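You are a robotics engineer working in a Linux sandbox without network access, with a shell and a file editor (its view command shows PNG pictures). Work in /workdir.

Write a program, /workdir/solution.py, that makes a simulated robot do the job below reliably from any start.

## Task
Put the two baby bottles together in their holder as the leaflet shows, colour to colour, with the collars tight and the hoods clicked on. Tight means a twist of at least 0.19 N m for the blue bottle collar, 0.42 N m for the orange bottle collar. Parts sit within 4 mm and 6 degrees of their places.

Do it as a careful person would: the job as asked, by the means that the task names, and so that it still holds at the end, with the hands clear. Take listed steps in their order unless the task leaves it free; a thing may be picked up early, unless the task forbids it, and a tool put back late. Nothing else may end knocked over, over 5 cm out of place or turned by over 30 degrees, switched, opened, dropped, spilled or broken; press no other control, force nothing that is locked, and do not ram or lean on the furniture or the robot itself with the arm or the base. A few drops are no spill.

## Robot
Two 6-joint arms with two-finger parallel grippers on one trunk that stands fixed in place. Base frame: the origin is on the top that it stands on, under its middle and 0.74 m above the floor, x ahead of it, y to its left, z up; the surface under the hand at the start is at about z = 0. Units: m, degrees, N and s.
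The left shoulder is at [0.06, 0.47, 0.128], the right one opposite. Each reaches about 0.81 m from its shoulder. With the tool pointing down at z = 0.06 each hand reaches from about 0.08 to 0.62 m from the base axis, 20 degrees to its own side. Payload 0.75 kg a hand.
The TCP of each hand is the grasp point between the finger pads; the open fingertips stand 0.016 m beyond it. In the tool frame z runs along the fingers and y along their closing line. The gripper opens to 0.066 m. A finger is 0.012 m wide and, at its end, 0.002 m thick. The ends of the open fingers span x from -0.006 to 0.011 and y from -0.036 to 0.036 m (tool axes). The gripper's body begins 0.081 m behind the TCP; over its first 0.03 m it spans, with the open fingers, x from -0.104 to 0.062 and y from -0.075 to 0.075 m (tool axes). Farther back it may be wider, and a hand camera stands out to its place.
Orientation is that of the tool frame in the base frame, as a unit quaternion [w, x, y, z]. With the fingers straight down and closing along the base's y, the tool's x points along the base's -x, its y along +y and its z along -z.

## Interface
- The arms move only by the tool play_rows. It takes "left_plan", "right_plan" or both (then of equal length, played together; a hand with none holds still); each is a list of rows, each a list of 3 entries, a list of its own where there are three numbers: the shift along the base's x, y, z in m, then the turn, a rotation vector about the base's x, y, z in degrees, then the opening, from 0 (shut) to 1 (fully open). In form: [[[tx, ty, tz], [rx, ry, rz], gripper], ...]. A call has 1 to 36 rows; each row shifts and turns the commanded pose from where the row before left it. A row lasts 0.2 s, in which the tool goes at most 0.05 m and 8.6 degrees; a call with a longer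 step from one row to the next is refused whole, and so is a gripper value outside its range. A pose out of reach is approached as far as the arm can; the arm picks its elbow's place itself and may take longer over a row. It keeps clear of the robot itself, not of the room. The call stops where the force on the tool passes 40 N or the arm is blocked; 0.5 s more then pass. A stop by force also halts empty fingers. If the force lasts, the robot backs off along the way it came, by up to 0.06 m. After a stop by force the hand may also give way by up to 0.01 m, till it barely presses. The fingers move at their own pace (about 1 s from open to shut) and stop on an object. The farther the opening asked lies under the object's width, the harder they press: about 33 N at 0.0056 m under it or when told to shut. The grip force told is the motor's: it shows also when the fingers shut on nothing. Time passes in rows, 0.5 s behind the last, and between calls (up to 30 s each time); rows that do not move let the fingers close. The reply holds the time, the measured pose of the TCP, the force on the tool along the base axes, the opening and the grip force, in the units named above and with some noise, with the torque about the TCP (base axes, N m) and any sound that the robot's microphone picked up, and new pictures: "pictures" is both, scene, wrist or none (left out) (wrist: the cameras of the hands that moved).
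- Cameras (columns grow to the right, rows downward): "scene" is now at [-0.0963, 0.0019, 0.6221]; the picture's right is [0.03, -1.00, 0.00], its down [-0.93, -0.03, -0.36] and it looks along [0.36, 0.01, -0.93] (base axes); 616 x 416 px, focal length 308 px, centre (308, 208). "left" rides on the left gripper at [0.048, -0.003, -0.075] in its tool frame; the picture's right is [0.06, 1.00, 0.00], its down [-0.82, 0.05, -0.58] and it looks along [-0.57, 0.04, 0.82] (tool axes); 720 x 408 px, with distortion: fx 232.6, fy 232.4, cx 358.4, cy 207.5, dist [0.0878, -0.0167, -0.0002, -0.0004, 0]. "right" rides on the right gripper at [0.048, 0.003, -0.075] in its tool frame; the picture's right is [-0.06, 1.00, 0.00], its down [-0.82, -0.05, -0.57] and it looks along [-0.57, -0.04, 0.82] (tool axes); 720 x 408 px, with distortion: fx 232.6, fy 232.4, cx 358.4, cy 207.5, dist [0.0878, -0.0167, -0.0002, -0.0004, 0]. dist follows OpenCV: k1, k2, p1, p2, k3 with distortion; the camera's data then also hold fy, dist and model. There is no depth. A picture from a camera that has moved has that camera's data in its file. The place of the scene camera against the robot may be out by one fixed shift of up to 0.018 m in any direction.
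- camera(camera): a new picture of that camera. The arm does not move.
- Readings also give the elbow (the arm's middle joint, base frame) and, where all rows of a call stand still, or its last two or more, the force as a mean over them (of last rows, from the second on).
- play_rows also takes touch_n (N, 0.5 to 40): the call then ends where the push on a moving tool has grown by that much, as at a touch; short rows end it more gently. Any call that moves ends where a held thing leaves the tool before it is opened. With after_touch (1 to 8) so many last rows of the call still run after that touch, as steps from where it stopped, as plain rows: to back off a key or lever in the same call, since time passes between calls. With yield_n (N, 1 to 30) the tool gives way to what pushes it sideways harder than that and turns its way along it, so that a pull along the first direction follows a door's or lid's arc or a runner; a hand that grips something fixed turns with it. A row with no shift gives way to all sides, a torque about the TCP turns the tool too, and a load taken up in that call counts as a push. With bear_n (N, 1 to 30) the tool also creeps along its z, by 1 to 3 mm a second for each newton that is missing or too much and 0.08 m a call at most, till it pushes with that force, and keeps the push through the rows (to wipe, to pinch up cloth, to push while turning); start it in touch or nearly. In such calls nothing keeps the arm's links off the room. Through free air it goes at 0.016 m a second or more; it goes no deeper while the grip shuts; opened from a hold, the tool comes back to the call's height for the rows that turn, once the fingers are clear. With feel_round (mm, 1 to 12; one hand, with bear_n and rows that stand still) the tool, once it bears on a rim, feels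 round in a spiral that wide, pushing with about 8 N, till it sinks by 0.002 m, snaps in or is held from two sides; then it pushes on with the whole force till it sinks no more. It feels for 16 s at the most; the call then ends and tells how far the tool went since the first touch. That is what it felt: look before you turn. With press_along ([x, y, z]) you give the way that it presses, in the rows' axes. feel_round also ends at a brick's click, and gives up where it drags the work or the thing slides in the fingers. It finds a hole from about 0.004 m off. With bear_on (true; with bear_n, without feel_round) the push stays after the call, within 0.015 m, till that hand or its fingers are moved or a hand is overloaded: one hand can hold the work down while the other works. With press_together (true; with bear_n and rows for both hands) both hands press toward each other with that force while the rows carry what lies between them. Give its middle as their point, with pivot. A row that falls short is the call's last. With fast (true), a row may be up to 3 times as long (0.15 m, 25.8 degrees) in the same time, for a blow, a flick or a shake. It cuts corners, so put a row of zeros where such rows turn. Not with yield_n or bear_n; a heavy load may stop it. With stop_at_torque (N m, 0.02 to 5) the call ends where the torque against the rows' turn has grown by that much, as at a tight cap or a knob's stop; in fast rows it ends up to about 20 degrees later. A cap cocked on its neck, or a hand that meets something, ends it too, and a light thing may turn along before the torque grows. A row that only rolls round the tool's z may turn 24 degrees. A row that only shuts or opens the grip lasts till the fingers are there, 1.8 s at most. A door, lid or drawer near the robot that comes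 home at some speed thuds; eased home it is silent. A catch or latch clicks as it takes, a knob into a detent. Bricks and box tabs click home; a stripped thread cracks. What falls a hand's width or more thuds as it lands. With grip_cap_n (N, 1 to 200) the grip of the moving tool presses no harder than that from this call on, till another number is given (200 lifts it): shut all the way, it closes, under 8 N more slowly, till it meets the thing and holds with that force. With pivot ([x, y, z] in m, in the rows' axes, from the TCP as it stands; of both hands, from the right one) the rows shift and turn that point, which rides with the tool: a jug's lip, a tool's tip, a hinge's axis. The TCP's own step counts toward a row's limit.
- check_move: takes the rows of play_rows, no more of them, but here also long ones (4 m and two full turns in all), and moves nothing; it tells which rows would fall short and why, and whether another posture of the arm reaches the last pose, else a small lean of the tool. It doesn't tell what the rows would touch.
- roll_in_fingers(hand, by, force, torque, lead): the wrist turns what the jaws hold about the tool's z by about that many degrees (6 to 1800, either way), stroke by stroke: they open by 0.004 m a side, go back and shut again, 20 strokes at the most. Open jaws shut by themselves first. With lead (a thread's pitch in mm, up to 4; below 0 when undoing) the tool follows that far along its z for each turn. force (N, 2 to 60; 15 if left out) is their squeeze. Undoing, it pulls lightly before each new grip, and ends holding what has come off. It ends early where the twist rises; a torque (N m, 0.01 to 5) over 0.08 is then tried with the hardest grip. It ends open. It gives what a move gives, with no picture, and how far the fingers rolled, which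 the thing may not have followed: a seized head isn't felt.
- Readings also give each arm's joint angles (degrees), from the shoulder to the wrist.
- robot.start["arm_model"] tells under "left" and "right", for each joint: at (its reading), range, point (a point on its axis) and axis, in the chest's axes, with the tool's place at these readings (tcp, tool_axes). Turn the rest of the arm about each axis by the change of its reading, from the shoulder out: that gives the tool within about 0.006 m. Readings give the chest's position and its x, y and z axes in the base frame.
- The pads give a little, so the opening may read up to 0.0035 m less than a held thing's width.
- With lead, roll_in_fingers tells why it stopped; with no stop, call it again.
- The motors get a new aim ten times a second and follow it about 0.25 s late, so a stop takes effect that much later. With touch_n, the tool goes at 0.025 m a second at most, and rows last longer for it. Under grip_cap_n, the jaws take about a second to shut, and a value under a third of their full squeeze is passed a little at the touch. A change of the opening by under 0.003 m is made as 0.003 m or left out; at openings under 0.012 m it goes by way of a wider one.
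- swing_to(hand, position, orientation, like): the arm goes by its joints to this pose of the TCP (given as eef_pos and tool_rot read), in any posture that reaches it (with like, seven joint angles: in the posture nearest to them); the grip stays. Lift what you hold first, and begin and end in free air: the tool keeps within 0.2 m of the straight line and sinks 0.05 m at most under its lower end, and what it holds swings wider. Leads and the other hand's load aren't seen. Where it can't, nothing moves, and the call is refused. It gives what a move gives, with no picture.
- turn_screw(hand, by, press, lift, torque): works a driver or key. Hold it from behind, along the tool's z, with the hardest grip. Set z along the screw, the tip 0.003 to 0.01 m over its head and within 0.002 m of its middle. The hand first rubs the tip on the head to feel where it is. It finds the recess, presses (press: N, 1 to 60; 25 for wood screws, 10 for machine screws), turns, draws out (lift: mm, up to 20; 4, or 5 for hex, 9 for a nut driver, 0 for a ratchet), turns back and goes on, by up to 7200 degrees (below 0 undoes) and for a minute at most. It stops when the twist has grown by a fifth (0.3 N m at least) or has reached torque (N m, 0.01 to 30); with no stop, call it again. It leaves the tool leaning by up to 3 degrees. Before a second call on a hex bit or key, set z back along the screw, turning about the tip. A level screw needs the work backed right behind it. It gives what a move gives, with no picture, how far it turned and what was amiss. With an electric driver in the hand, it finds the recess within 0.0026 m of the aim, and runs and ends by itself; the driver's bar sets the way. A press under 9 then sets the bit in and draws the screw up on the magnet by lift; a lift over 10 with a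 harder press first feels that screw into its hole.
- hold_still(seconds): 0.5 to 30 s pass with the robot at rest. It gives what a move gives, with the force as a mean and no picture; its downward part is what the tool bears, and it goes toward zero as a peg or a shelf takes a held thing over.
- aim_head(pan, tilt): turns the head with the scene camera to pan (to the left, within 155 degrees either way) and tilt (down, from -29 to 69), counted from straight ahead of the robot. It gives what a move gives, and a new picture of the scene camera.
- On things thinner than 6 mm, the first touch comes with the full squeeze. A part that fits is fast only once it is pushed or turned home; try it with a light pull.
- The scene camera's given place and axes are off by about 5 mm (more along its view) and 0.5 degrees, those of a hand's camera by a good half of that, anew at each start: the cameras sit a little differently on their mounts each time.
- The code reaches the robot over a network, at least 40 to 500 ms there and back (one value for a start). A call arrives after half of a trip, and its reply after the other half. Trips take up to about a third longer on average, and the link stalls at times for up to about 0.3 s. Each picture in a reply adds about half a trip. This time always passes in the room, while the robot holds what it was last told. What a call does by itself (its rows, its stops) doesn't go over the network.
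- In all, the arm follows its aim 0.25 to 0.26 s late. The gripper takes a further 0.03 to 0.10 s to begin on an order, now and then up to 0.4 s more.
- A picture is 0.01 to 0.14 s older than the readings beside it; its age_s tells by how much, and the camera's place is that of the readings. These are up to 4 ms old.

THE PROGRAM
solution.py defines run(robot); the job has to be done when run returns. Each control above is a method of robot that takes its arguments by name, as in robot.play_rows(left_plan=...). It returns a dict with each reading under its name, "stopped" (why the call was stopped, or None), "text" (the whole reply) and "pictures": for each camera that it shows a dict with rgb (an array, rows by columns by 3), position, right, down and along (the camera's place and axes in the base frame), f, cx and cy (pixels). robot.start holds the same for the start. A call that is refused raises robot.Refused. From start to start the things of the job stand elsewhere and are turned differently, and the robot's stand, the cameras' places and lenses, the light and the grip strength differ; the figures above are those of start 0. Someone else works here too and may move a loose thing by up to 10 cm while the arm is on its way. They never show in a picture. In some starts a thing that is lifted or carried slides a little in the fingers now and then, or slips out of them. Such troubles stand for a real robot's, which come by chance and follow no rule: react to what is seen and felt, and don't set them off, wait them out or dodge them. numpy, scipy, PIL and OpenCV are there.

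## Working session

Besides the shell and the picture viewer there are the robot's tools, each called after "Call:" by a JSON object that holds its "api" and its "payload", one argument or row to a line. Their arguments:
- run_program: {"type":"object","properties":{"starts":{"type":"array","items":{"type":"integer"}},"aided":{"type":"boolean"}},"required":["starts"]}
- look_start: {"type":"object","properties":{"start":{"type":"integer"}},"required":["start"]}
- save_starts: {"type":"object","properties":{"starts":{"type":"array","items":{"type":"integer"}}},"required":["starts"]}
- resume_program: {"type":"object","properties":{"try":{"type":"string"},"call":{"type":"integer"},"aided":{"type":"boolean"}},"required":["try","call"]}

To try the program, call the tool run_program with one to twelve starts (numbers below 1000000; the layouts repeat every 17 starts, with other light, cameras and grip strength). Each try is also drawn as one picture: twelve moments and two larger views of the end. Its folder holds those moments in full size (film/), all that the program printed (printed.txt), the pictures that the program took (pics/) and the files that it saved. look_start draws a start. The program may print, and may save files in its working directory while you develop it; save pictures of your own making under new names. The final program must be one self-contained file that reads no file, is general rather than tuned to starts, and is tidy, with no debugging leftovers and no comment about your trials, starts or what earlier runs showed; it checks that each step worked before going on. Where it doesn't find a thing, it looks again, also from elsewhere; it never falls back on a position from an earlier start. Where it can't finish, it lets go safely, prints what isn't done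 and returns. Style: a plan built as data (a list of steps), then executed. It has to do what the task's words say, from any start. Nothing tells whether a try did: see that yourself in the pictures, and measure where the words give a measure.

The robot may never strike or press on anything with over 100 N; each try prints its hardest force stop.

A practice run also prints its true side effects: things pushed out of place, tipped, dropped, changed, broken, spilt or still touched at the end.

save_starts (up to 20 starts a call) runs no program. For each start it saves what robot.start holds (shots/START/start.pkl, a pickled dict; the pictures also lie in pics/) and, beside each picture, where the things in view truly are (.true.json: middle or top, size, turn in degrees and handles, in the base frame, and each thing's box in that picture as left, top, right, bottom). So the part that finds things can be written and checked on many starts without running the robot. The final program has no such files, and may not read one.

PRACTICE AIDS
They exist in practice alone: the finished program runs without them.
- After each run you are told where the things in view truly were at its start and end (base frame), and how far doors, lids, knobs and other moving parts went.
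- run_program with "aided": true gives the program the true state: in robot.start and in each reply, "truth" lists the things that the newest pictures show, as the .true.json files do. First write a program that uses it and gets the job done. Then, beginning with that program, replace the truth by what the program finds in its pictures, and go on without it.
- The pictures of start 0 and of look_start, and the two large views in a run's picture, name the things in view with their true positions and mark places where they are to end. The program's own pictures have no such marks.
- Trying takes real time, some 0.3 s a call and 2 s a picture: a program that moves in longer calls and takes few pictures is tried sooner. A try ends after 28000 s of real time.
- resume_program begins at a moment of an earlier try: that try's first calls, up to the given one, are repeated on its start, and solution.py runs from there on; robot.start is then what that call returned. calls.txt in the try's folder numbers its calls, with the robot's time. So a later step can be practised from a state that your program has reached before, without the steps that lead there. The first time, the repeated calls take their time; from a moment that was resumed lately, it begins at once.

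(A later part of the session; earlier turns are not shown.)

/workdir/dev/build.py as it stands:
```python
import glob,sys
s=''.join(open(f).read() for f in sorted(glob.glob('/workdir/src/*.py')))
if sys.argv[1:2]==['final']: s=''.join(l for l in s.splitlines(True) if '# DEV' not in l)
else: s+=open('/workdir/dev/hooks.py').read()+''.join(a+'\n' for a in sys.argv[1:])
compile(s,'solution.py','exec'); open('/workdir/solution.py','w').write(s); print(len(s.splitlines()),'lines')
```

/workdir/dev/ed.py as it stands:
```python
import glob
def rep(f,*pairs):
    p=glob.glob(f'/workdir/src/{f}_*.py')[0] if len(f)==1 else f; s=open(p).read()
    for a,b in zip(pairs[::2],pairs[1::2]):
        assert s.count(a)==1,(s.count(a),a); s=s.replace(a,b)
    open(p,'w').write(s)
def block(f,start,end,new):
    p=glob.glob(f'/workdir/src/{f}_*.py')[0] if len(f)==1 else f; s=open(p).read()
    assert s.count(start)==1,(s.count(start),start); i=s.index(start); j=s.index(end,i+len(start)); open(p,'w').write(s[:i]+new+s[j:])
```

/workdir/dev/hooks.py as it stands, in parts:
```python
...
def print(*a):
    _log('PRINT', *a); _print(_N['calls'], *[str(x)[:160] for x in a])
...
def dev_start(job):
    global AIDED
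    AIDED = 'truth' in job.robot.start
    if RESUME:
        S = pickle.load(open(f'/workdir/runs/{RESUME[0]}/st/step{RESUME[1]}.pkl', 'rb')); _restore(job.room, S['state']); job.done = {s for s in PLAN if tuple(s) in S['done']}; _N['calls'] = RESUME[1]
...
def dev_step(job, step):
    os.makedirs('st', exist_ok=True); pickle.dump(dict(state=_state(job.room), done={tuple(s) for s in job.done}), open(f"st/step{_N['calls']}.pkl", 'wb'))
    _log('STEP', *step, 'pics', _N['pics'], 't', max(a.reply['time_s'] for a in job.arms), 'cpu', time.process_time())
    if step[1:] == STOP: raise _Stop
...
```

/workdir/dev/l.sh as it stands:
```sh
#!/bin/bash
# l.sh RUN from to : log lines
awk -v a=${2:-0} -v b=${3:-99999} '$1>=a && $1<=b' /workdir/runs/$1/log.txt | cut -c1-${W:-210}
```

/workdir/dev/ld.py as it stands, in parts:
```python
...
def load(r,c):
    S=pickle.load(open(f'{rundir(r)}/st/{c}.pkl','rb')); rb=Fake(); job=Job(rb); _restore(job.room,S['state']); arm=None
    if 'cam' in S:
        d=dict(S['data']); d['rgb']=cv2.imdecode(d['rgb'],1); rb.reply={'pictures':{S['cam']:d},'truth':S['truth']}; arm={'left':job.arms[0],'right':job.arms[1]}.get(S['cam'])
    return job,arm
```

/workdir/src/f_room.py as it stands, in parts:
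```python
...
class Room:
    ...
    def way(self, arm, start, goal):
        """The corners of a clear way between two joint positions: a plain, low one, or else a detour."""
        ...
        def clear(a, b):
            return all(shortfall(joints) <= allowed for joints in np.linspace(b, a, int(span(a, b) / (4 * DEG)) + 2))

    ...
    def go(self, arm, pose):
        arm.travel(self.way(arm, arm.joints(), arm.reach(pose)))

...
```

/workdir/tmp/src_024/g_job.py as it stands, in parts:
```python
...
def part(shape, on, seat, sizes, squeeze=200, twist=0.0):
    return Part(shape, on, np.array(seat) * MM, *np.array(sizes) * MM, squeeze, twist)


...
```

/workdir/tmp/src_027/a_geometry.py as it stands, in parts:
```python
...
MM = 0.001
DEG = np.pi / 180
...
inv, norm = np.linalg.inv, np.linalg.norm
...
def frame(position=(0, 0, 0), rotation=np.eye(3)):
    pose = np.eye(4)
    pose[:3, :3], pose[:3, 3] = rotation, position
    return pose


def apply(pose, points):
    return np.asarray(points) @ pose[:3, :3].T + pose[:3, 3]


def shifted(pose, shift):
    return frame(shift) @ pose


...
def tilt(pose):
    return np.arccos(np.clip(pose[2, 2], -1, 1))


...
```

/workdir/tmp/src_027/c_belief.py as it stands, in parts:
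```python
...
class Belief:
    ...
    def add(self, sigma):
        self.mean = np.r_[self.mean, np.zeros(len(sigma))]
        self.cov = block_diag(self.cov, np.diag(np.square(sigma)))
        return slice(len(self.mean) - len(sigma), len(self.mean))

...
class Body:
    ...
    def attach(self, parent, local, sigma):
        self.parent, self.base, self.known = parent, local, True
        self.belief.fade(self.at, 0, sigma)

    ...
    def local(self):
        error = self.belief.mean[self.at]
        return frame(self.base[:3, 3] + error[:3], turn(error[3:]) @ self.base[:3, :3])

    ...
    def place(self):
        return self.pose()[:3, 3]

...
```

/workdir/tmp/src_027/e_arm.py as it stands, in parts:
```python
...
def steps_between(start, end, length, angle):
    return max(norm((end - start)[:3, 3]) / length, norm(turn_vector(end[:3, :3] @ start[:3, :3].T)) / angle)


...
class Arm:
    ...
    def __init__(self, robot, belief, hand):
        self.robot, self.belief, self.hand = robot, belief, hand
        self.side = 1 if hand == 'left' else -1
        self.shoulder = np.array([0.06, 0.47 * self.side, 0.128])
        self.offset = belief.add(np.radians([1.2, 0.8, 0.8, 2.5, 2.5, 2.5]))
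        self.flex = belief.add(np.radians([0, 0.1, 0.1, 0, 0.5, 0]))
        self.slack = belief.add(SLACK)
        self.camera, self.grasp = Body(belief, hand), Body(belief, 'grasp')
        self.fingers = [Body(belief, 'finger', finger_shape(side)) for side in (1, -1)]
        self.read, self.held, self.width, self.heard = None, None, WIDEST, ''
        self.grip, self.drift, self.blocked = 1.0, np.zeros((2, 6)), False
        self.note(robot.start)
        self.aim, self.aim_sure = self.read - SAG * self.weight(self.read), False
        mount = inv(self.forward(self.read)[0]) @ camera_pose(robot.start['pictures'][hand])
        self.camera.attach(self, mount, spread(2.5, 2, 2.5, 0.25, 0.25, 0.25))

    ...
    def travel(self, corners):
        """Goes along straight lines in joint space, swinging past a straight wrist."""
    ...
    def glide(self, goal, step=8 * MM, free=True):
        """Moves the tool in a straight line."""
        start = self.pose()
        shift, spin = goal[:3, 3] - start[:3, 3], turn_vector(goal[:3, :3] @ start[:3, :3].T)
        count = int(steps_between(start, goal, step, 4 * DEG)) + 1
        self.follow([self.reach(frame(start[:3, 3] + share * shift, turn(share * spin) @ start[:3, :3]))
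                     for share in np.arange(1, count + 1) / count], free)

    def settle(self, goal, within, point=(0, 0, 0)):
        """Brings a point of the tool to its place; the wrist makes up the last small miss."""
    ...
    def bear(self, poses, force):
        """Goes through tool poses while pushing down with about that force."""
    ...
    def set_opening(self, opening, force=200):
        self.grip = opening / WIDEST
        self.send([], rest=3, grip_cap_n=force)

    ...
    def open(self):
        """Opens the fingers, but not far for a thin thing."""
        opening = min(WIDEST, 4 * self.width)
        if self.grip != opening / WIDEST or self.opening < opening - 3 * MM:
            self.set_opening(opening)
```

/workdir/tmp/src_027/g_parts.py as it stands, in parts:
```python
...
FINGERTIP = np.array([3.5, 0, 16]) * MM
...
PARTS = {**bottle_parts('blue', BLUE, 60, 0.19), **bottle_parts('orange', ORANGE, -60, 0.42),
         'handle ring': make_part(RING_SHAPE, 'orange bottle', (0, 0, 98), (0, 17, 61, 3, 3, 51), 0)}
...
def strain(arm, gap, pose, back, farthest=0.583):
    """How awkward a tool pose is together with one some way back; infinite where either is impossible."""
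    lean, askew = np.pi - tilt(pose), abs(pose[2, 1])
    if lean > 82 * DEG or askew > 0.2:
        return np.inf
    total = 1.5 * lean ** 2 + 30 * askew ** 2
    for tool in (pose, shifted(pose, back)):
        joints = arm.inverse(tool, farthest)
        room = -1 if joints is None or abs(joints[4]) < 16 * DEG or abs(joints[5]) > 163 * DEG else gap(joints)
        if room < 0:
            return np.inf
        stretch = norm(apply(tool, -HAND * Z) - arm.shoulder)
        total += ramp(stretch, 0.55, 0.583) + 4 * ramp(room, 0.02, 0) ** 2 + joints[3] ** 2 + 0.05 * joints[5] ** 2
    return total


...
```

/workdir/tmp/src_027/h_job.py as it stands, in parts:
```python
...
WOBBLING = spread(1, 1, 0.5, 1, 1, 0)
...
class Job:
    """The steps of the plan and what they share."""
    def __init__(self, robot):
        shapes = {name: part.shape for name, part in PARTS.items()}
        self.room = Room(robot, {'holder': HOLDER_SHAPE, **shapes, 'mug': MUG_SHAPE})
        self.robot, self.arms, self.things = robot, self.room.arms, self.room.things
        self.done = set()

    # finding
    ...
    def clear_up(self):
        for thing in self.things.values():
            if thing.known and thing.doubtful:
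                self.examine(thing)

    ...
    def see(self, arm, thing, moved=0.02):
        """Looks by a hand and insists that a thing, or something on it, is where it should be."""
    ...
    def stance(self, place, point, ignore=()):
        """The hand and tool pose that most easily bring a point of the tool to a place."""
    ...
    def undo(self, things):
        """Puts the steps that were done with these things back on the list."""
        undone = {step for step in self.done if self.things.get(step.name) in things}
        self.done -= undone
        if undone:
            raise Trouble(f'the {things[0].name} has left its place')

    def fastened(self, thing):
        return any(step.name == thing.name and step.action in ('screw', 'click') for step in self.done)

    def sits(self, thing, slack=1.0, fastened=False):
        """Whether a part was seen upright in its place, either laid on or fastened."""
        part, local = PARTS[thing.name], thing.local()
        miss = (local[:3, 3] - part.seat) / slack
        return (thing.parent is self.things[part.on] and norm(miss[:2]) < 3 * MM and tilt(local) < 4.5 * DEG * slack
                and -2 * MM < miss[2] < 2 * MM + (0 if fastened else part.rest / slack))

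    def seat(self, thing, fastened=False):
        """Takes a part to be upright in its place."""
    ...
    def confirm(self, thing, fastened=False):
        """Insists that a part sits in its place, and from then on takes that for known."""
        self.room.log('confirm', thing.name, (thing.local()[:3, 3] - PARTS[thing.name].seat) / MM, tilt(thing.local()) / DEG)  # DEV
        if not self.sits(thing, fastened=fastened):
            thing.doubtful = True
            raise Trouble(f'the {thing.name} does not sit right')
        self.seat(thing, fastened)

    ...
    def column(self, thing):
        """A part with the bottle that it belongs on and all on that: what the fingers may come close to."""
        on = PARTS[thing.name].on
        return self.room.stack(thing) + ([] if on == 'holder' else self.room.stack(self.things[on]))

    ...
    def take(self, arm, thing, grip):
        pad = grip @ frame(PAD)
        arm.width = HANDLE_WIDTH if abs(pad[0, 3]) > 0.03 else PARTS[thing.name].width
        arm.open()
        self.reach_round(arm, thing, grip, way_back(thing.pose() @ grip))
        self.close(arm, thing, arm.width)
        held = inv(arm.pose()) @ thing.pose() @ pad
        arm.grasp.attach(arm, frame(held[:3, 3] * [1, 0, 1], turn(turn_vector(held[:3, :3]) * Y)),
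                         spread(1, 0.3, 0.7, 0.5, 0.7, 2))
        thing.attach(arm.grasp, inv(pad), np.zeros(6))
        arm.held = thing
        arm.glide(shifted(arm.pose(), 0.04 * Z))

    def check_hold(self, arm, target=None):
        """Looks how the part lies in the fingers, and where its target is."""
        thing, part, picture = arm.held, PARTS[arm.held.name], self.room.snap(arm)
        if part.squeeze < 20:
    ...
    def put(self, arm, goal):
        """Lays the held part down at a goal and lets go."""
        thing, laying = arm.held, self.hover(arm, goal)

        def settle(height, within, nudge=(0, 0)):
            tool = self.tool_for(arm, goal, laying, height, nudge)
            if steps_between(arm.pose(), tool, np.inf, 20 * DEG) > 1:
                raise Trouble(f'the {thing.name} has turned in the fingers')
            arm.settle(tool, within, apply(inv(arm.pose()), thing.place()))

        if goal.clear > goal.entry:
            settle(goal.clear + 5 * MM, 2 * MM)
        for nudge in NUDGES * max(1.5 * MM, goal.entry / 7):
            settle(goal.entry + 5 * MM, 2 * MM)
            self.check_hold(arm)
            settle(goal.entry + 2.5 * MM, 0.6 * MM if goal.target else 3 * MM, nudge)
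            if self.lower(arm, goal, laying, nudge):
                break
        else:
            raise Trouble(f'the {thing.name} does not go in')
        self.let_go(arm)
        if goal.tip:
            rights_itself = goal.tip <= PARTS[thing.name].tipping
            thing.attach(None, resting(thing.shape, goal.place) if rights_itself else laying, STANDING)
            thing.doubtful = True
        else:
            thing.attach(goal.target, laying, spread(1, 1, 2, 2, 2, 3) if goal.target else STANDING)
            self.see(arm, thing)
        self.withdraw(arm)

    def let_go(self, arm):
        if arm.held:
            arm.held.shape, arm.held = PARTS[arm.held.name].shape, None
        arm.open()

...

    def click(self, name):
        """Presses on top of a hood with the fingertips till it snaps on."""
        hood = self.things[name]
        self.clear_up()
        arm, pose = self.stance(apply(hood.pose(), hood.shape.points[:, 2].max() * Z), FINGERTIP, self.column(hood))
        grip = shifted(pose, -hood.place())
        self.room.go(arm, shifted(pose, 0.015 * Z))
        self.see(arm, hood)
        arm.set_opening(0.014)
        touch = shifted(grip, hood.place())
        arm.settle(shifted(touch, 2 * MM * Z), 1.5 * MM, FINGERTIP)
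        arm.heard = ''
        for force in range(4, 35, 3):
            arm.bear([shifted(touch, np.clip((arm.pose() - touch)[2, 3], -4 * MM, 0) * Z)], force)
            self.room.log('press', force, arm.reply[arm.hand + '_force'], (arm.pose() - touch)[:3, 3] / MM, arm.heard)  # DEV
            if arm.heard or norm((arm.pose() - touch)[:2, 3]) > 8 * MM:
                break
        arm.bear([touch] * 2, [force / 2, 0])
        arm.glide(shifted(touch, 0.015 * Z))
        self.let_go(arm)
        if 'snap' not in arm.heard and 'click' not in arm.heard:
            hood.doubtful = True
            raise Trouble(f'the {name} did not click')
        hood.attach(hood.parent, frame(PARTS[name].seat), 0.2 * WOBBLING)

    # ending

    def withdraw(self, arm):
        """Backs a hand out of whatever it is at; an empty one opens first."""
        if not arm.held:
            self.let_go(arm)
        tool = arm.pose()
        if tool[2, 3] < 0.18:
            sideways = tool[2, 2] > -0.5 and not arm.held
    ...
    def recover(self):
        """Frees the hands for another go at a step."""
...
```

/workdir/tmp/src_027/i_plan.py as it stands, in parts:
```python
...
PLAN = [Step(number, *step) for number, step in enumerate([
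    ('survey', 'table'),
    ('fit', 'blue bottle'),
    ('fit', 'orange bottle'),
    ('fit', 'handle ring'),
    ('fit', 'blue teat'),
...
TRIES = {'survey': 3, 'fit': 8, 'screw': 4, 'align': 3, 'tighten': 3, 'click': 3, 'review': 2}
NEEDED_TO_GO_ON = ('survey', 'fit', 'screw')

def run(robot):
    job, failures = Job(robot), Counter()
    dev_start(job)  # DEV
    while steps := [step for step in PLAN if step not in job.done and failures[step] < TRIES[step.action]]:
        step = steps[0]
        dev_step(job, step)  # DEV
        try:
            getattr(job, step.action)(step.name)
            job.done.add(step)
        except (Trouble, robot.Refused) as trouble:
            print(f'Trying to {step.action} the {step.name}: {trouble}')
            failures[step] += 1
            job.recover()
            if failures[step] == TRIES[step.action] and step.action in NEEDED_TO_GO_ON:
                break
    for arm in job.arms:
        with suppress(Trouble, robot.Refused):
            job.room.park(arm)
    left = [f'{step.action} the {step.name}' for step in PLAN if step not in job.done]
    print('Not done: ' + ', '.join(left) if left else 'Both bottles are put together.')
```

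```bash
cd /workdir; export OMP_NUM_THREADS=1 OPENBLAS_NUM_THREADS=1; cat > tmp/e.py <<'EOF'
exec(open('dev/ed.py').read())
rep('e',"""        self.grip, self.drift, self.blocked = 1.0, np.zeros((2, 6)), False
""","""        self.grip, self.drift, self.blocked = 1.0, np.zeros((2, 6)), False
        self.bound_for, self.shunned = frame(), []
""")
rep('f',"""        arm.travel(self.way(""","""        arm.bound_for = pose
        arm.travel(self.way(""")
rep('g',"""    total = 1.5 * lean ** 2 + 30 * askew ** 2
""","""    total = 1.5 * lean ** 2 + 30 * askew ** 2
    total += 2 * sum(steps_between(pose, other, 0.08, 25 * DEG) < 1 for other in arm.shunned)
""")
rep('h',"""        self.done = set()
""","""        self.done, self.failures, self.cocked = set(), Counter(), set()

    def attempt(self, step):
        \"\"\"Does a step, or frees the hands for another go; what has failed twice is then tried in another way.\"\"\"
        try:
            getattr(self, step.action)(step.name)
        except (Trouble, self.robot.Refused) as trouble:
            print(f'Trying to {step.action} the {step.name}: {trouble}')
            self.failures[step] += 1
            for arm in self.arms if self.failures[step] > 1 else []:
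                arm.shunned.append(arm.bound_for)
            self.recover()
        else:
            self.done.add(step)
            for arm in self.arms:
                arm.shunned.clear()
""",
"""        return (thing.parent is self.things[part.on] and norm(miss[:2]) < 3 * MM and tilt(local) < 4.5 * DEG * slack
""","""        return (thing.parent is self.things[part.on] and thing not in self.cocked
                and norm(miss[:2]) < 3 * MM and tilt(local) < 4.5 * DEG * slack
""",
"""        arm.held = thing
        arm.glide(shifted(arm.pose(), 0.04 * Z))
""","""        arm.held = thing
        self.cocked.discard(thing)
        arm.glide(shifted(arm.pose(), 0.04 * Z))
        for either in self.arms:
            either.heard = ''
""",
"""        self.withdraw(arm)
        self.confirm(collar, fastened=True)

    def handles_off""","""        self.withdraw(arm)
        if collar.local()[2, 3] > PARTS[name].seat[2] + 0.8 * PARTS[name].rest:
            self.lay_again(collar)
        self.confirm(collar, fastened=True)

    def handles_off""",
"""    def fastened(self, thing):""","""    def lay_again(self, thing):
        \"\"\"Has a part that will not go home taken off and laid on anew.\"\"\"
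        self.cocked.add(thing)
        thing.doubtful = True
        self.undo([thing])

    def fastened(self, thing):""",
"""f'the {things[0].name} has left its place'""","""f'the {things[0].name} is not in its place'""")
block('h','    def click(self, name):','    # ending','''    def snapped(self):
        """Whether a snap was heard since the last part was lifted."""
        return any(sound in arm.heard for arm in self.arms for sound in ('snap', 'click'))

    def press(self, hood):
        """Presses on top of a hood with the fingertips, harder and harder till it snaps on."""
        arm, pose = self.stance(apply(hood.pose(), hood.shape.points[:, 2].max() * Z), FINGERTIP, self.column(hood))
        grip = shifted(pose, -hood.place())
        self.room.go(arm, shifted(pose, 0.015 * Z))
        self.see(arm, hood)
        arm.set_opening(0.014)
        touch = shifted(grip, hood.place())
        arm.settle(shifted(touch, 2 * MM * Z), 1.5 * MM, FINGERTIP)
        for force in range(4, 35, 3):
            arm.bear([shifted(touch, np.clip((arm.pose() - touch)[2, 3], -4 * MM, 0) * Z)], force)
            self.room.log('press', force, arm.reply[arm.hand + '_force'], (arm.pose() - touch)[:3, 3] / MM, arm.heard)  # DEV
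            if self.snapped() or arm.push > 33 or norm((arm.pose() - touch)[:2, 3]) > 8 * MM:
                break
        arm.bear([touch] * 2, [force / 2, 0])
        arm.glide(shifted(touch, 0.015 * Z))
        self.let_go(arm)

    def click(self, name):
        hood = self.things[name]
        self.clear_up()
        if not self.snapped():
            self.press(hood)
        if not self.snapped():
            self.lay_again(hood)
        hood.attach(hood.parent, frame(PARTS[name].seat), 0.2 * WOBBLING)

''')
block('i','def run(robot):','    for arm in job.arms:','''def run(robot):
    job = Job(robot)
    dev_start(job)  # DEV
    while steps := [step for step in PLAN if step not in job.done and job.failures[step] < TRIES[step.action]]:
        step = steps[0]
        dev_step(job, step)  # DEV
        job.attempt(step)
        if job.failures[step] == TRIES[step.action] and step.action in NEEDED_TO_GO_ON:
            break
''')
EOF
python3 tmp/e.py; python3 dev/build.py "TRIES=dict.fromkeys(TRIES,6)" "DROPS={3951:{'blue bottle':('take',.02,40),'blue teat':('take',.08,60),'blue collar':('take',.08,60),'blue hood':('take',.08,60)}, 3264:{'orange bottle':('aside',0,0),'handle ring':('aside',0,0),'orange teat':('aside',0,0),'orange collar':('aside',0,0),'orange hood':('aside',0,0)}, 3239:{'blue bottle':('over',0,0),'handle ring':('over',0,0),'blue teat':('over',0,0),'blue collar':('over',0,0),'blue hood':('over',0,0)}, 3746:{'handle ring':('take',.06,50),'orange teat':('take',.03,50),'orange collar':('take',.12,50),'orange hood':('take',.03,50)}}"
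```

```text
2000 lines
```

Call:
{"api": "run_program", "payload": {
  "starts": [1,2,3,16],
  "aided": true
}}

```text
start 1: the program ran to its end; ended at 2118 s after 944 calls; force stops 0; side effects: none; picture: runs/028_start1/film.png
truly, at the start (base frame, m): bottle holder middle [0.188, -0.098, 0.015], turned -89.0 degrees; blue baby bottle middle [0.07, 0.126, 0.058], turned 123.0 degrees; bottle teat middle [0.064, 0.237, 0.021], turned -154.0 degrees; orange baby bottle middle [0.309, -0.204, 0.058], turned -161.0 degrees; bottle teat middle [0.075, -0.242, 0.021], turned -31.0 degrees; orange handle ring middle [0.246, -0.494, 0.025], turned 132.0 degrees; blue bottle collar middle [0.119, -0.329, 0.009], turned -84.0 degrees; blue bottle hood middle [0.208, 0.282, 0.022], turned 79.0 degrees; orange bottle collar middle [0.296, 0.14, 0.009], turned -34.0 degrees; orange bottle hood middle [0.333, -0.29, 0.022], turned -177.0 degrees; mug middle [0.53, 0.42, 0.048], turned -50.0 degrees; leaflet middle [0.487, -0.166, 0.133], turned -92.0 degrees
truly, at the end (base frame, m): bottle holder middle [0.181, -0.113, 0.015], turned -93.0 degrees; blue baby bottle middle [0.185, -0.052, 0.064], turned -159.0 degrees; orange baby bottle middle [0.178, -0.172, 0.064], turned 123.0 degrees; orange handle ring middle [0.178, -0.172, 0.085], turned 86.0 degrees; blue bottle collar middle [0.185, -0.052, 0.119], turned -80.0 degrees; blue bottle hood middle [0.185, -0.052, 0.143], turned 95.0 degrees; orange bottle collar middle [0.178, -0.172, 0.118], turned -143.0 degrees; orange bottle hood middle [0.178, -0.172, 0.143], turned -135.0 degrees; mug middle [0.53, 0.42, 0.048], turned -50.0 degrees; leaflet middle [0.487, -0.166, 0.133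], turned -92.0 degrees
36 Trying to fit the blue bottle: dev drop
175 Trying to fit the blue teat: the left hand cannot reach there
261 Trying to fit the blue collar: dev drop
502 Trying to fit the orange collar: the orange collar is not where it was
510 Trying to fit the orange collar: the blue bottle is not in its place
558 Trying to screw the orange collar: row 13 steps farther than a row can; nothing moved
588 Trying to screw the orange collar: row 13 steps farther than a row can; nothing moved
695 Trying to tighten the orange collar: row 2 steps farther than a row can; nothing moved
709 Trying to tighten the orange collar: row 2 steps farther than a row can; nothing moved
719 Trying to tighten the orange collar: row 2 steps farther than a row can; nothing moved
796 Trying to fit the blue hood: the left hand cannot reach there
944 Both bottles are put together.
944 pics 186 real 2925 cpu 127

start 2: the program ran to its end; ended at 2352 s after 586 calls; force stops 0; side effects: none; picture: runs/028_start2/film.png
truly, at the start (base frame, m): bottle holder middle [0.158, 0.047, 0.015], turned 99.0 degrees; blue baby bottle middle [0.024, 0.12, 0.058], turned 76.0 degrees; bottle teat middle [0.276, 0.097, 0.021], turned -133.0 degrees; orange baby bottle middle [0.041, -0.168, 0.058], turned 0.0 degrees; bottle teat middle [0.238, -0.211, 0.021], turned -121.0 degrees; orange handle ring middle [0.43, -0.283, 0.025], turned 179.0 degrees; blue bottle collar middle [-0.007, -0.322, 0.009], turned -41.0 degrees; blue bottle hood middle [0.212, 0.222, 0.022], turned -106.0 degrees; orange bottle collar middle [0.272, 0.332, 0.009], turned 72.0 degrees; orange bottle hood middle [0.123, -0.337, 0.022], turned -132.0 degrees; leaflet middle [0.461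, 0.058, 0.133], turned -93.0 degrees
truly, at the end (base frame, m): bottle holder middle [0.158, 0.047, 0.015], turned 99.0 degrees; blue baby bottle middle [0.149, 0.106, 0.064], turned 86.0 degrees; bottle teat middle [0.276, 0.097, 0.021], turned -133.0 degrees; orange baby bottle middle [0.158, -0.016, 0.067], turned 23.0 degrees; bottle teat middle [0.238, -0.211, 0.021], turned -121.0 degrees; orange handle ring middle [0.119, -0.043, 0.074], turned 152.0 degrees; blue bottle collar middle [-0.007, -0.322, 0.009], turned -41.0 degrees; blue bottle hood middle [0.212, 0.222, 0.022], turned -106.0 degrees; orange bottle collar middle [0.272, 0.332, 0.009], turned 72.0 degrees; orange bottle hood middle [0.123, -0.337, 0.022], turned -132.0 degrees; mug middle [0.53, 0.52, 0.048], turned -50.0 degrees; leaflet middle [0.461, 0.058, 0.133], turned -93.0 degrees
65 Trying to fit the orange bottle: dev drop
94 Trying to fit the orange bottle: the right hand fell short
148 Trying to fit the handle ring: dev drop
237 Trying to fit the handle ring: the handle ring is nowhere to be seen
324 Trying to fit the handle ring: the handle ring is nowhere to be seen
411 Trying to fit the handle ring: the handle ring is nowhere to be seen
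498 Trying to fit the handle ring: the handle ring is nowhere to be seen
585 Trying to fit the handle ring: the handle ring is nowhere to be seen
586 Not done: fit the handle ring, fit the blue teat, fit the orange teat, fit the blue collar, screw the blue collar, fit the orange collar, screw the orange colla
586 pics 188 real 2495 cpu 475

start 3: the program ran to its end; ended at 1415 s after 680 calls; force stops 0; side effects: none; picture: runs/028_start3/film.png
truly, at the start (base frame, m): bottle holder middle [0.175, -0.029, 0.015], turned 102.0 degrees; blue baby bottle middle [0.077, 0.231, 0.058], turned -172.0 degrees; bottle teat middle [0.323, 0.273, 0.021], turned -180.0 degrees; orange baby bottle middle [0.315, -0.087, 0.058], turned 165.0 degrees; bottle teat middle [0.208, 0.135, 0.021], turned -7.0 degrees; orange handle ring middle [0.218, -0.243, 0.025], turned 173.0 degrees; blue bottle collar middle [0.22, -0.464, 0.009], turned -30.0 degrees; blue bottle hood middle [0.24, 0.274, 0.022], turned 40.0 degrees; orange bottle collar middle [0.311, 0.102, 0.009], turned 94.0 degrees; orange bottle hood middle [0.063, -0.21, 0.022], turned 36.0 degrees; leaflet middle [0.491, -0.05, 0.133], turned -97.0 degrees
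truly, at the end (base frame, m): bottle holder middle [0.174, -0.03, 0.015], turned 101.0 degrees; blue baby bottle middle [0.161, 0.03, 0.064], turned 123.0 degrees; orange baby bottle middle [0.188, -0.089, 0.064], turned 77.0 degrees; bottle teat middle [0.187, -0.09, 0.137], turned -128.0 degrees; orange handle ring middle [0.187, -0.089, 0.085], turned 101.0 degrees; blue bottle collar middle [0.161, 0.03, 0.119], turned -154.0 degrees; blue bottle hood middle [0.161, 0.03, 0.143], turned -7.0 degrees; orange bottle collar middle [0.188, -0.089, 0.118], turned -21.0 degrees; orange bottle hood middle [0.188, -0.089, 0.143], turned 14.0 degrees; mug middle [0.53, 0.52, 0.048], turned -50.0 degrees
42 Trying to fit the blue bottle: dev drop
125 Trying to fit the handle ring: the handle ring has moved
145 Trying to fit the handle ring: dev drop
170 Trying to fit the blue teat: dev drop
266 Trying to fit the blue collar: dev drop
575 Trying to fit the blue hood: dev drop
680 Both bottles are put together.
680 pics 152 real 2175 cpu 89

start 16: the program ran to its end; ended at 1739 s after 833 calls; force stops 0; side effects: none; picture: runs/028_start16/film.png
truly, at the start (base frame, m): bottle holder middle [0.25, 0.058, 0.015], turned 58.0 degrees; blue baby bottle middle [0.055, 0.118, 0.058], turned -68.0 degrees; bottle teat middle [0.045, 0.315, 0.021], turned 16.0 degrees; orange baby bottle middle [0.034, -0.224, 0.058], turned 55.0 degrees; bottle teat middle [0.286, -0.257, 0.021], turned -8.0 degrees; orange handle ring middle [0.281, -0.14, 0.025], turned -179.0 degrees; blue bottle collar middle [0.204, -0.297, 0.009], turned -22.0 degrees; blue bottle hood middle [0.144, 0.304, 0.022], turned -176.0 degrees; orange bottle collar middle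 [0.07, 0.201, 0.009], turned -71.0 degrees; orange bottle hood middle [0.271, -0.384, 0.022], turned -80.0 degrees; leaflet middle [0.47, -0.055, 0.133], turned -92.0 degrees; mug middle [0.53, 0.52, 0.048], turned -50.0 degrees
truly, at the end (base frame, m): bottle holder middle [0.251, 0.06, 0.015], turned 58.0 degrees; blue baby bottle middle [0.282, 0.11, 0.064], turned -104.0 degrees; orange baby bottle middle [0.22, 0.009, 0.064], turned -65.0 degrees; orange handle ring middle [0.22, 0.009, 0.085], turned 58.0 degrees; blue bottle collar middle [0.282, 0.11, 0.119], turned 77.0 degrees; blue bottle hood middle [0.282, 0.11, 0.143], turned 178.0 degrees; orange bottle collar middle [0.22, 0.009, 0.118], turned 49.0 degrees; orange bottle hood middle [0.22, 0.009, 0.143], turned -28.0 degrees; mug middle [0.53, 0.52, 0.048], turned -50.0 degrees; leaflet middle [0.47, -0.055, 0.133], turned -92.0 degrees
97 Trying to fit the handle ring: dev drop
151 Trying to fit the handle ring: it found no way there; nothing moved
240 Trying to fit the orange teat: dev drop
366 Trying to fit the orange collar: dev drop
466 Trying to fit the orange collar: the orange collar does not go in
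763 Trying to fit the orange hood: the right hand cannot reach there
833 Both bottles are put together.
833 pics 184 real 2650 cpu 125
```

```bash
cd /workdir; W=200 dev/l.sh 028_start1 470 562 | grep -v -E "guess|settle"
```

```text
471 look right n=9 ocoll 0.74 [0.9, -0.5, 0.2] t1.0/1; oteat 0.66 [1.3, -0.8, -0.7] t0.8/0; hring 0.61 [0.3, -0.2, -0.7] t0.7/0 yaw6.9; bteat 1.00 [-0.9, -1.2, -0.3] t0.6/0; obott 0.94 [0.8, -0.9, -0.
477 lower 2.75 left 6.544 off [1.0, 5.4] 7.8
478 lower -2 left 0.4108 off [1.3, -7.2] 15.2
480 look right n=8 ocoll 0.60 [0.5, -1.1, 0.2] t3.3/5; oteat 0.11 [3.2, 12.2, -5.7] t0.8/5; obott 0.00 [1.7, 4.1, -3.6] t0.6/5; bcoll 0.95 [0.2, -0.2, 0.1] t0.5/0 
488 look right n=4 ocoll 0.60 [1.0, -0.6, 0.5] t2.1/5; hring 0.07 [-3.7, 6.8, -16.8] t0.6/5 yaw1.9; obott 0.03 [-3.3, 7.1, -16.6] t0.6/5 
496 lower 2.75 left 4.586 off [2.9, 2.3] 5
497 lower -2 left 2.473 off [3.6, 4.4] 11.1
499 look right n=4 ocoll 0.72 [0.3, -1.1, -0.5] t9.6/9; hring 0.08 [1.4, 4.9, -3.6] t0.6/9 yaw1.9; obott 0.00 [3.8, 8.3, -3.4] t0.6/9 
501 look right n=8 ocoll 0.04 [7.1, 15.9, 0.6] t0.6/0; oteat 0.00 [8.3, 17.3, -0.5] t0.8/0; hring 0.02 [6.4, 15.9, -0.6] t0.6/0 yaw1.9; bteat 0.13 [0.2, 13.9, -0.3] t0.5/0; obott 0.00 [6.8, 15.3, -0.4
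502 look right n=8 ocoll 0.01 [7.1, 15.9, 0.6] t0.6/0; oteat 0.00 [8.3, 17.3, -0.5] t0.7/0; hring 0.01 [6.4, 15.9, -0.5] t0.6/0 yaw1.9; bteat 0.10 [0.2, 14.0, -0.3] t0.5/0; obott 0.00 [6.8, 15.3, -0.4
502 PRINT Trying to fit the orange collar: the orange collar is not where it was
504 STEP 8 fit orange collar pics 100 t 1082 cpu 52.29
504 go right [0.3, -0.43, 0.268] allowed 0 corners 4  ends 0.02952 0.1672
506 look scene n=9 bteat 0.17 [0.1, 13.8, -0.3] t0.5/0; bcoll 0.03 [0.2, 14.8, 0.2] t0.5/0; oteat 0.05 [8.2, 17.1, -0.4] t0.7/0; hring 0.06 [6.3, 15.8, -0.5] t0.6/0; bbott 0.00 [-0.1, 14.4, 0.2] t0.5/
507 go right [0.176, -0.076, 0.215] allowed 0 corners 2  ends 0.1655 0.06339
509 look right n=5 bteat 0.97 [0.2, -0.9, 0.4] t0.7/0; bcoll 0.92 [0.1, -0.1, 0.3] t0.8/0 
509 examined blue bottle 1 [np.float64(0.8)]
509 go right [0.3, -0.43, 0.268] allowed 0 corners 2  ends 0.05445 0.1672
510 PRINT Trying to fit the orange collar: the blue bottle is not in its place
511 STEP 1 fit blue bottle pics 102 t 1108 cpu 53.81
512 look scene n=9 bteat 0.67; ocoll 0.26; oteat 0.00 [3.1, 12.3, -0.4] t0.7/0; hring 0.08; bbott 0.67 
513 go right [0.175, -0.091, 0.225] allowed 0 corners 2  ends 0.1677 0.07008
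515 look right n=6 bteat 1.00 [-0.2, -0.4, -0.2] t0.8/0; bcoll 0.95 [-0.4, 0.3, -0.2] t0.9/0; mug 0.59 
515 examined blue teat 1 [np.float64(0.9), np.float64(0.8)]
515 go right [0.3, -0.43, 0.268] allowed 0 corners 2  ends 0.0678 0.1672
517 go right [0.175, -0.09, 0.21] allowed 0 corners 2  ends 0.1688 0.05998
519 look right n=6 bteat 0.97 [-0.4, -0.8, -0.2] t0.8/0; bcoll 0.94 [-0.5, -0.0, -0.2] t0.8/0; mug 0.58 
519 examined blue collar 0.9429 [np.float64(0.8), np.float64(0.8)]
519 go right [0.3, -0.43, 0.268] allowed 0 corners 2  ends 0.0578 0.1672
521 go right [0.164, -0.206, 0.224] allowed 0 corners 2  ends 0.1665 0.07026
523 look right n=11 ocoll 1.00 [0.7, -1.0, 0.5] t0.1/0; oteat 1.00 [1.7, -0.3, -0.6] t0.1/0; hring 0.95 [0.6, -1.1, -0.2] t0.1/0 yaw0.5 
523 examined orange teat 1 [np.float64(0.1), np.float64(0.1)]
523 go right [0.3, -0.43, 0.268] allowed 0 corners 2  ends 0.06629 0.1672
525 go right [0.164, -0.209, 0.217] allowed 0 corners 2  ends 0.1681 0.06503
527 look right n=11 ocoll 1.00 [0.6, -1.1, 0.5] t0.2/0; oteat 1.00 [1.6, -0.4, -0.6] t0.1/0; hring 0.96 [0.7, -1.2, -0.2] t0.0/0 yaw0.5 
527 examined orange collar 1 [np.float64(0.1), np.float64(0.2)]
527 go right [0.3, -0.43, 0.268] allowed 0 corners 2  ends 0.06086 0.1672
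529 go right [0.164, -0.21, 0.192] allowed 0 corners 2  ends 0.1677 0.05012
531 look right n=11 ocoll 0.98 [0.6, -1.1, 0.6] t0.1/0; oteat 1.00 [1.6, -0.2, -0.5] t0.1/0; hring 0.94 [0.7, -1.2, -0.2] t0.1/0 yaw0.6 
531 examined handle ring 0.9429 [np.float64(0.1), np.float64(0.1)]
531 go right [0.3, -0.43, 0.268] allowed 0 corners 2  ends 0.04724 0.1672
532 confirm blue bottle [-0.109, -0.405, 0.207] 0.8583
532 STEP 8 fit orange collar pics 108 t 1174 cpu 61.91
533 look scene n=11 bteat 0.54; bbott 0.67 
533 confirm orange collar [0.0, 0.0, 8.1] 0.03922
533 STEP 9 screw orange collar pics 109 t 1174 cpu 62.25
534 look scene n=10 bteat 0.54; bbott 0.67 
534 turner right 0 222.3 310
534 go right [0.182, -0.175, 0.174] allowed 0 corners 4  ends 0.1684 0.02329
537 look right n=7 ocoll 0.77 [0.6, -1.2, 0.6] t0.1/0; oteat 1.00 [1.5, -0.6, -0.3] t0.1/0; hring 1.00 [0.7, -1.2, -0.1] t0.1/0 yaw0.5; bteat 0.87 [0.3, -1.5, -0.0] t0.3/0; bcoll 0.95 [-0.1, -0.8, 0.1
546 look right n=7 ocoll 0.63 [0.6, -1.2, 0.6] t0.3/0; oteat 0.97 [1.4, -0.6, -0.0] t0.5/0; hring 1.00 [0.5, -1.3, 0.3] t0.4/0 yaw0.5; bteat 0.88 [0.3, -1.5, -0.1] t0.2/0; bcoll 0.98 [-0.1, -0.8, 0.0]
554 closed orange collar 0.0486
558 PRINT Trying to screw the orange collar: row 13 steps farther than a row can; nothing moved
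560 STEP 9 screw orange collar pics 113 t 1238 cpu 64.15
560 go right [0.3, -0.43, 0.268] allowed 0 corners 2  ends 0.03211 0.1672
562 look scene n=10 bteat 0.62; hring 0.32; bbott 0.67 
```

```bash
cd /workdir; export OMP_NUM_THREADS=1 OPENBLAS_NUM_THREADS=1; W=120 dev/l.sh 028_start1 462 556 | grep -E "settle|go right" | head -24; cat > tmp/t.py <<'EOF'
import pickle,numpy as np
np.set_printoptions(precision=1,suppress=True,linewidth=200)
L=pickle.load(open('runs/028_start1/log.pkl','rb'))
for c,h,aim,read,pose,r in L:
    if h=='right' and (455<=c<=480 or 535<=c<=545): print(c,np.degrees(aim),np.degrees(read-aim),r['right_force'])
EOF
python3 tmp/t.py
```

```text
465   settle 7 calls [0.19, -0.157, 0.189] miss [-1.0, -1.0, -5.7]
470   settle 5 calls [0.19, -0.157, 0.157] miss [-0.8, 1.4, -1.5]
476   settle 5 calls [0.19, -0.157, 0.154] miss [-0.4, 0.2, -0.6]
487   settle 7 calls [0.191, -0.155, 0.156] miss [5.2, -3.7, 3.6]
495   settle 7 calls [0.191, -0.155, 0.154] miss [2.2, -1.0, -0.2]
504 go right [0.3, -0.43, 0.268] allowed 0 corners 4  ends 0.02952 0.1672
507 go right [0.176, -0.076, 0.215] allowed 0 corners 2  ends 0.1655 0.06339
509 go right [0.3, -0.43, 0.268] allowed 0 corners 2  ends 0.05445 0.1672
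513 go right [0.175, -0.091, 0.225] allowed 0 corners 2  ends 0.1677 0.07008
515 go right [0.3, -0.43, 0.268] allowed 0 corners 2  ends 0.0678 0.1672
517 go right [0.175, -0.09, 0.21] allowed 0 corners 2  ends 0.1688 0.05998
519 go right [0.3, -0.43, 0.268] allowed 0 corners 2  ends 0.0578 0.1672
521 go right [0.164, -0.206, 0.224] allowed 0 corners 2  ends 0.1665 0.07026
523 go right [0.3, -0.43, 0.268] allowed 0 corners 2  ends 0.06629 0.1672
525 go right [0.164, -0.209, 0.217] allowed 0 corners 2  ends 0.1681 0.06503
527 go right [0.3, -0.43, 0.268] allowed 0 corners 2  ends 0.06086 0.1672
529 go right [0.164, -0.21, 0.192] allowed 0 corners 2  ends 0.1677 0.05012
531 go right [0.3, -0.43, 0.268] allowed 0 corners 2  ends 0.04724 0.1672
534 go right [0.182, -0.175, 0.174] allowed 0 corners 4  ends 0.1684 0.02329
544   settle 7 calls [0.182, -0.175, 0.147] miss [0.9, -1.2, -0.4]
553   settle 7 calls [0.182, -0.175, 0.139] miss [1.5, -1.2, -0.9]
457 [ 68.2 -21.8 123.4  -2.7  49.3  12.3] [-1.1  1.6 -0.5  1.4  2.  -1.7] [-1.3, -2.8, -5.9]
459 [ 68.4 -21.9 124.3  -2.4  47.9  12.2] [-0.8  1.3 -0.4  1.3  2.  -1.7] [-2.7, -4.4, -5.5]
460 [ 68.5 -21.3 123.2  -2.5  47.9  12.3] [-0.8  1.6 -1.3  1.4  2.1 -1.6] [1.4, 6.4, 1.5]
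461 [ 68.5 -21.9 124.3  -2.6  47.9  12.4] [-0.8  1.3 -0.1  1.3  1.6 -1.7] [-1.3, -1.6, -6.0]
462 [ 68.6 -21.4 123.3  -2.7  49.7  12.4] [-0.6  1.7 -1.3  0.8  2.3 -1. ] [1.9, 7.4, 3.7]
463 [ 68.6 -22.  124.3  -2.7  47.9  12.5] [-0.8  1.5 -0.3  1.5  1.7 -1.9] [-2.3, -2.0, -5.5]
464 [ 68.7 -22.  123.3  -2.8  49.6  12.6] [-0.6  1.4 -1.2  0.9  2.3 -1. ] [1.7, 5.8, 4.1]
465 [ 68.7 -21.5 124.2  -2.9  47.8  12.7] [-0.8  1.4 -0.2  1.3  1.7 -1.7] [-1.8, -3.4, -5.7]
466 [ 68.8 -19.8 129.   -3.5  41.2  13.6] [-0.8  1.4 -0.5  1.3  2.2 -1.9] [-2.6, -3.3, -5.6]
467 [ 68.8 -20.2 128.2  -3.6  41.2  13.6] [-1.2  1.2 -1.2  2.2  2.  -2.6] [1.9, 5.5, 2.4]
468 [ 68.9 -19.8 129.   -3.7  41.1  13.7] [-0.7  1.4 -0.3  1.3  2.  -1.9] [-1.0, -2.5, -6.7]
469 [ 68.6 -20.2 128.2  -3.8  42.   13.8] [-0.9  1.3 -1.1  1.6  2.2 -2. ] [1.1, 3.5, 2.4]
470 [ 68.9 -19.8 129.   -3.8  41.1  13.9] [-0.8  1.5 -0.7  1.5  1.7 -2.1] [0.6, 1.9, -2.7]
472 [ 68.5 -19.7 128.6  -3.9  43.   12.4] [-0.9  1.4 -0.5  1.5  2.3 -1.8] [-2.1, -3.3, -1.5]
473 [ 69.1 -20.1 129.4  -4.9  40.6  14.5] [-0.7  1.3 -0.4  1.3  2.  -1.9] [-3.0, -3.0, -5.3]
474 [ 68.9 -20.1 129.2  -5.   40.3  13.2] [-0.8  1.3 -0.5  1.5  2.  -1.9] [-1.2, -1.4, -4.4]
475 [ 69.1 -19.7 129.   -4.9  42.3  14.6] [-1.   1.1 -0.8  1.8  2.1 -2.2] [-2.3, -3.1, 1.4]
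476 [ 69.2 -19.7 129.3  -5.   40.6  14.7] [-1.   1.3 -0.7  2.1  2.1 -2.3] [0.6, 0.2, -1.8]
477 [ 69.9 -18.9 131.2  -6.9  37.1  16.2] [-1.2  0.8 -1.5  2.4  2.3 -3. ] [-0.5, -0.2, 7.8]
478 [ 68.  -18.5 131.9  -2.2  41.5  16.4] [-1.2  0.3 -2.   1.   1.3 -2.6] [2.3, 1.8, 15.2]
479 [ 67.3 -19.6 128.8  -1.8  44.4  14.5] [-0.9  1.3 -0.2  1.7  1.7 -2.2] [-1.0, -3.5, -6.1]
535 [  65.7   -8.8  104.1    0.5   82.2 -125.2] [ 0.4 -0.2  0.7 -1.7 -0.6  0.8] [-2.1, -3.2, -0.1]
536 [  66.9   -8.1  108.9    1.3   77.8 -127.8] [ 0.8 -0.   1.  -1.7 -0.8  0.8] [-2.0, -3.7, -2.4]
538 [  66.8   -6.8  112.7    1.9   72.7 -127.9] [ 0.6 -0.   0.8 -1.4 -1.   1. ] [0.6, 2.6, 0.8]
539 [  66.7   -6.7  112.5    2.    73.4 -127.9] [ 0.6  0.1  1.  -1.4 -0.7  0.8] [1.4, 2.0, -0.3]
540 [  66.6   -6.6  112.4    2.1   73.5 -128. ] [ 0.6  0.   1.  -1.5 -0.9  1.2] [0.3, 1.0, 0.7]
541 [  66.5   -6.6  112.3    2.2   73.6 -128.1] [ 0.8  0.2  1.1 -1.8 -0.7  1.3] [-0.4, -1.5, -0.3]
542 [  66.4   -6.5  112.2    2.3   73.7 -128.2] [ 0.6  0.1  1.1 -1.3 -0.6  0.9] [-1.9, -4.1, -1.3]
543 [  66.4   -6.4  112.2    2.4   73.7 -128.2] [ 0.6  0.2  1.1 -1.4 -0.8  0.8] [-0.8, -3.5, -3.3]
544 [  66.3   -6.3  112.1    2.5   73.8 -128.3] [ 0.6  0.2  1.1 -1.6 -0.7  1.1] [0.8, 0.3, -1.5]
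```

```bash
cd /workdir; export OMP_NUM_THREADS=1 OPENBLAS_NUM_THREADS=1; cat > dev/sync.py <<'EOF'
import pickle,numpy as np,glob,sys
np.set_printoptions(precision=1,suppress=True,linewidth=200)
for d in sorted(glob.glob(f'/workdir/runs/{sys.argv[1]}*')):
    L=pickle.load(open(d+'/log.pkl','rb'))
    for hand in ('left','right'):
        E=[(c,np.degrees(read-aim)) for c,h,aim,read,pose,r in L if h==hand and aim is not None]
        e=np.array([np.linalg.norm(x[1][[0,3,4,5]]) for x in E]); n=max(len(e)//12,1)
        print(d[14:],hand[0],' '.join(f'{E[i][0]}:{np.median(e[i:i+n]):.1f}' for i in range(0,len(e),n)))
EOF
python3 dev/sync.py '02[78]'
```

```text
027_start10 l 2:0.3 42:0.3 124:0.4 215:0.4 232:0.4 252:0.3 273:0.6 294:0.5 315:0.4 337:0.4 395:0.4 424:0.3 443:0.2
027_start10 r 4:0.3 70:0.3 86:0.3 109:0.3 156:0.3 177:0.3 197:0.4 348:0.7 371:287.8 400:0.3 465:0.3 483:0.2 500:0.4
027_start11 l 2:0.3 61:0.3 105:0.5 148:0.4 225:0.4 260:0.4 304:0.4 343:0.3 382:0.3 425:0.4 505:0.3 548:0.3 640:0.3
027_start11 r 4:0.3 176:0.3 189:0.3 200:0.3 433:0.6 442:1.2 455:0.5 467:0.4 579:0.5 588:0.4 600:0.3 609:0.4 620:0.7 629:0.2
027_start12 l 2:0.4 38:0.3 54:0.3 141:0.2 226:0.4 240:0.3 255:0.5 277:0.7 360:0.5 397:0.3 421:0.2 439:0.3
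027_start12 r 4:0.3 74:0.2 96:0.4 117:0.3 174:0.5 200:0.5 288:0.4 311:0.6 335:1.0 375:1.0 454:1.0 476:0.9 495:0.9
027_start13 l 2:0.2 45:0.3 135:0.3 164:0.6 192:0.3 215:0.5 239:0.4 266:0.5 288:0.6 317:0.5 390:0.5 424:0.5 445:0.4
027_start13 r 4:0.2 60:0.2 75:0.3 89:0.4 104:0.3 322:0.6 334:0.6 351:0.5 370:0.6 400:0.3 463:0.2 478:0.3
027_start14 l 2:0.3 35:0.3 113:0.3 132:0.2 202:0.3 215:0.3 231:0.7 250:0.6 324:0.4 374:0.3 396:0.3 414:0.2 429:0.1
027_start14 r 4:0.2 69:0.2 90:0.3 143:0.3 166:0.4 190:0.4 273:0.5 292:0.4 328:1.5 345:0.4 389:0.4 458:0.2 476:0.3
027_start15 l 2:0.2 43:0.3 125:0.5 177:0.4 198:0.4 220:0.5 237:0.5 259:0.6 281:0.3 386:0.6 405:0.4 437:0.4 456:0.4
027_start15 r 4:0.2 66:0.3 87:0.4 106:0.2 150:0.3 288:0.4 305:0.6 326:0.6 355:1.0 377:0.4 469:0.3 489:0.3 505:0.2
027_start6 l 2:0.3 48:0.3 149:0.4 239:0.5 269:0.5 296:0.5 323:0.3 354:0.4 383:0.6 445:0.4 477:0.2 509:0.3 580:0.5
027_start6 r 4:0.2 66:0.3 86:0.3 105:0.3 153:0.3 173:0.4 194:0.3 209:0.5 411:1.3 432:0.4 533:0.4 554:0.3 569:0.1
027_start8 l 2:0.2 43:0.2 129:0.3 205:0.6 224:0.5 249:0.6 272:0.9 290:0.4 314:0.5 334:0.4 386:0.3 417:0.2 437:0.2
027_start8 r 4:0.3 63:0.3 79:0.2 100:0.4 143:0.4 162:0.4 183:0.5 339:1.0 352:0.6 391:0.5 460:0.3 477:0.2 494:0.3
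028_start1 l 2:0.2 33:1.0 49:0.3 64:0.4 80:0.3 96:0.4 169:0.4 184:0.5 645:0.3 687:0.2 753:0.6 791:0.3 806:0.3
028_start1 r 4:0.3 194:0.5 263:2.4 325:2.4 382:2.2 434:3.2 490:2.1 560:2.3 624:2.2 699:0.5 786:0.4 873:0.3 933:0.3
028_start16 l 2:0.3 47:0.4 218:0.4 329:0.3 352:0.4 491:0.4 551:0.5 582:0.4 606:0.4 637:0.4 695:0.3 731:0.2 764:0.4
028_start16 r 4:0.2 90:0.3 130:0.3 174:0.6 243:0.3 289:0.3 389:0.5 428:0.4 463:0.6 511:0.6 675:0.5 784:0.3 828:0.3
028_start2 l 2:0.3 31:0.2 45:0.2 157:0.2 202:0.2 248:0.3 294:0.3 342:0.3 382:0.3 433:0.3 477:0.3 527:0.3 566:0.4
028_start2 r 4:0.3 74:0.4 104:0.4 130:0.3 165:0.6 219:0.6 271:0.9 324:1.1 378:1.3 428:1.4 482:1.8 535:1.8 586:2.1
028_start3 l 2:0.3 53:0.3 89:0.3 183:0.4 219:0.7 280:0.3 307:0.9 342:0.6 475:0.3 501:0.5 527:0.3 584:0.2 619:0.2
028_start3 r 4:0.3 107:0.4 128:0.3 153:0.3 269:0.3 365:0.5 388:0.4 409:0.7 445:0.6 534:0.3 630:0.3 654:0.3 673:0.3
```

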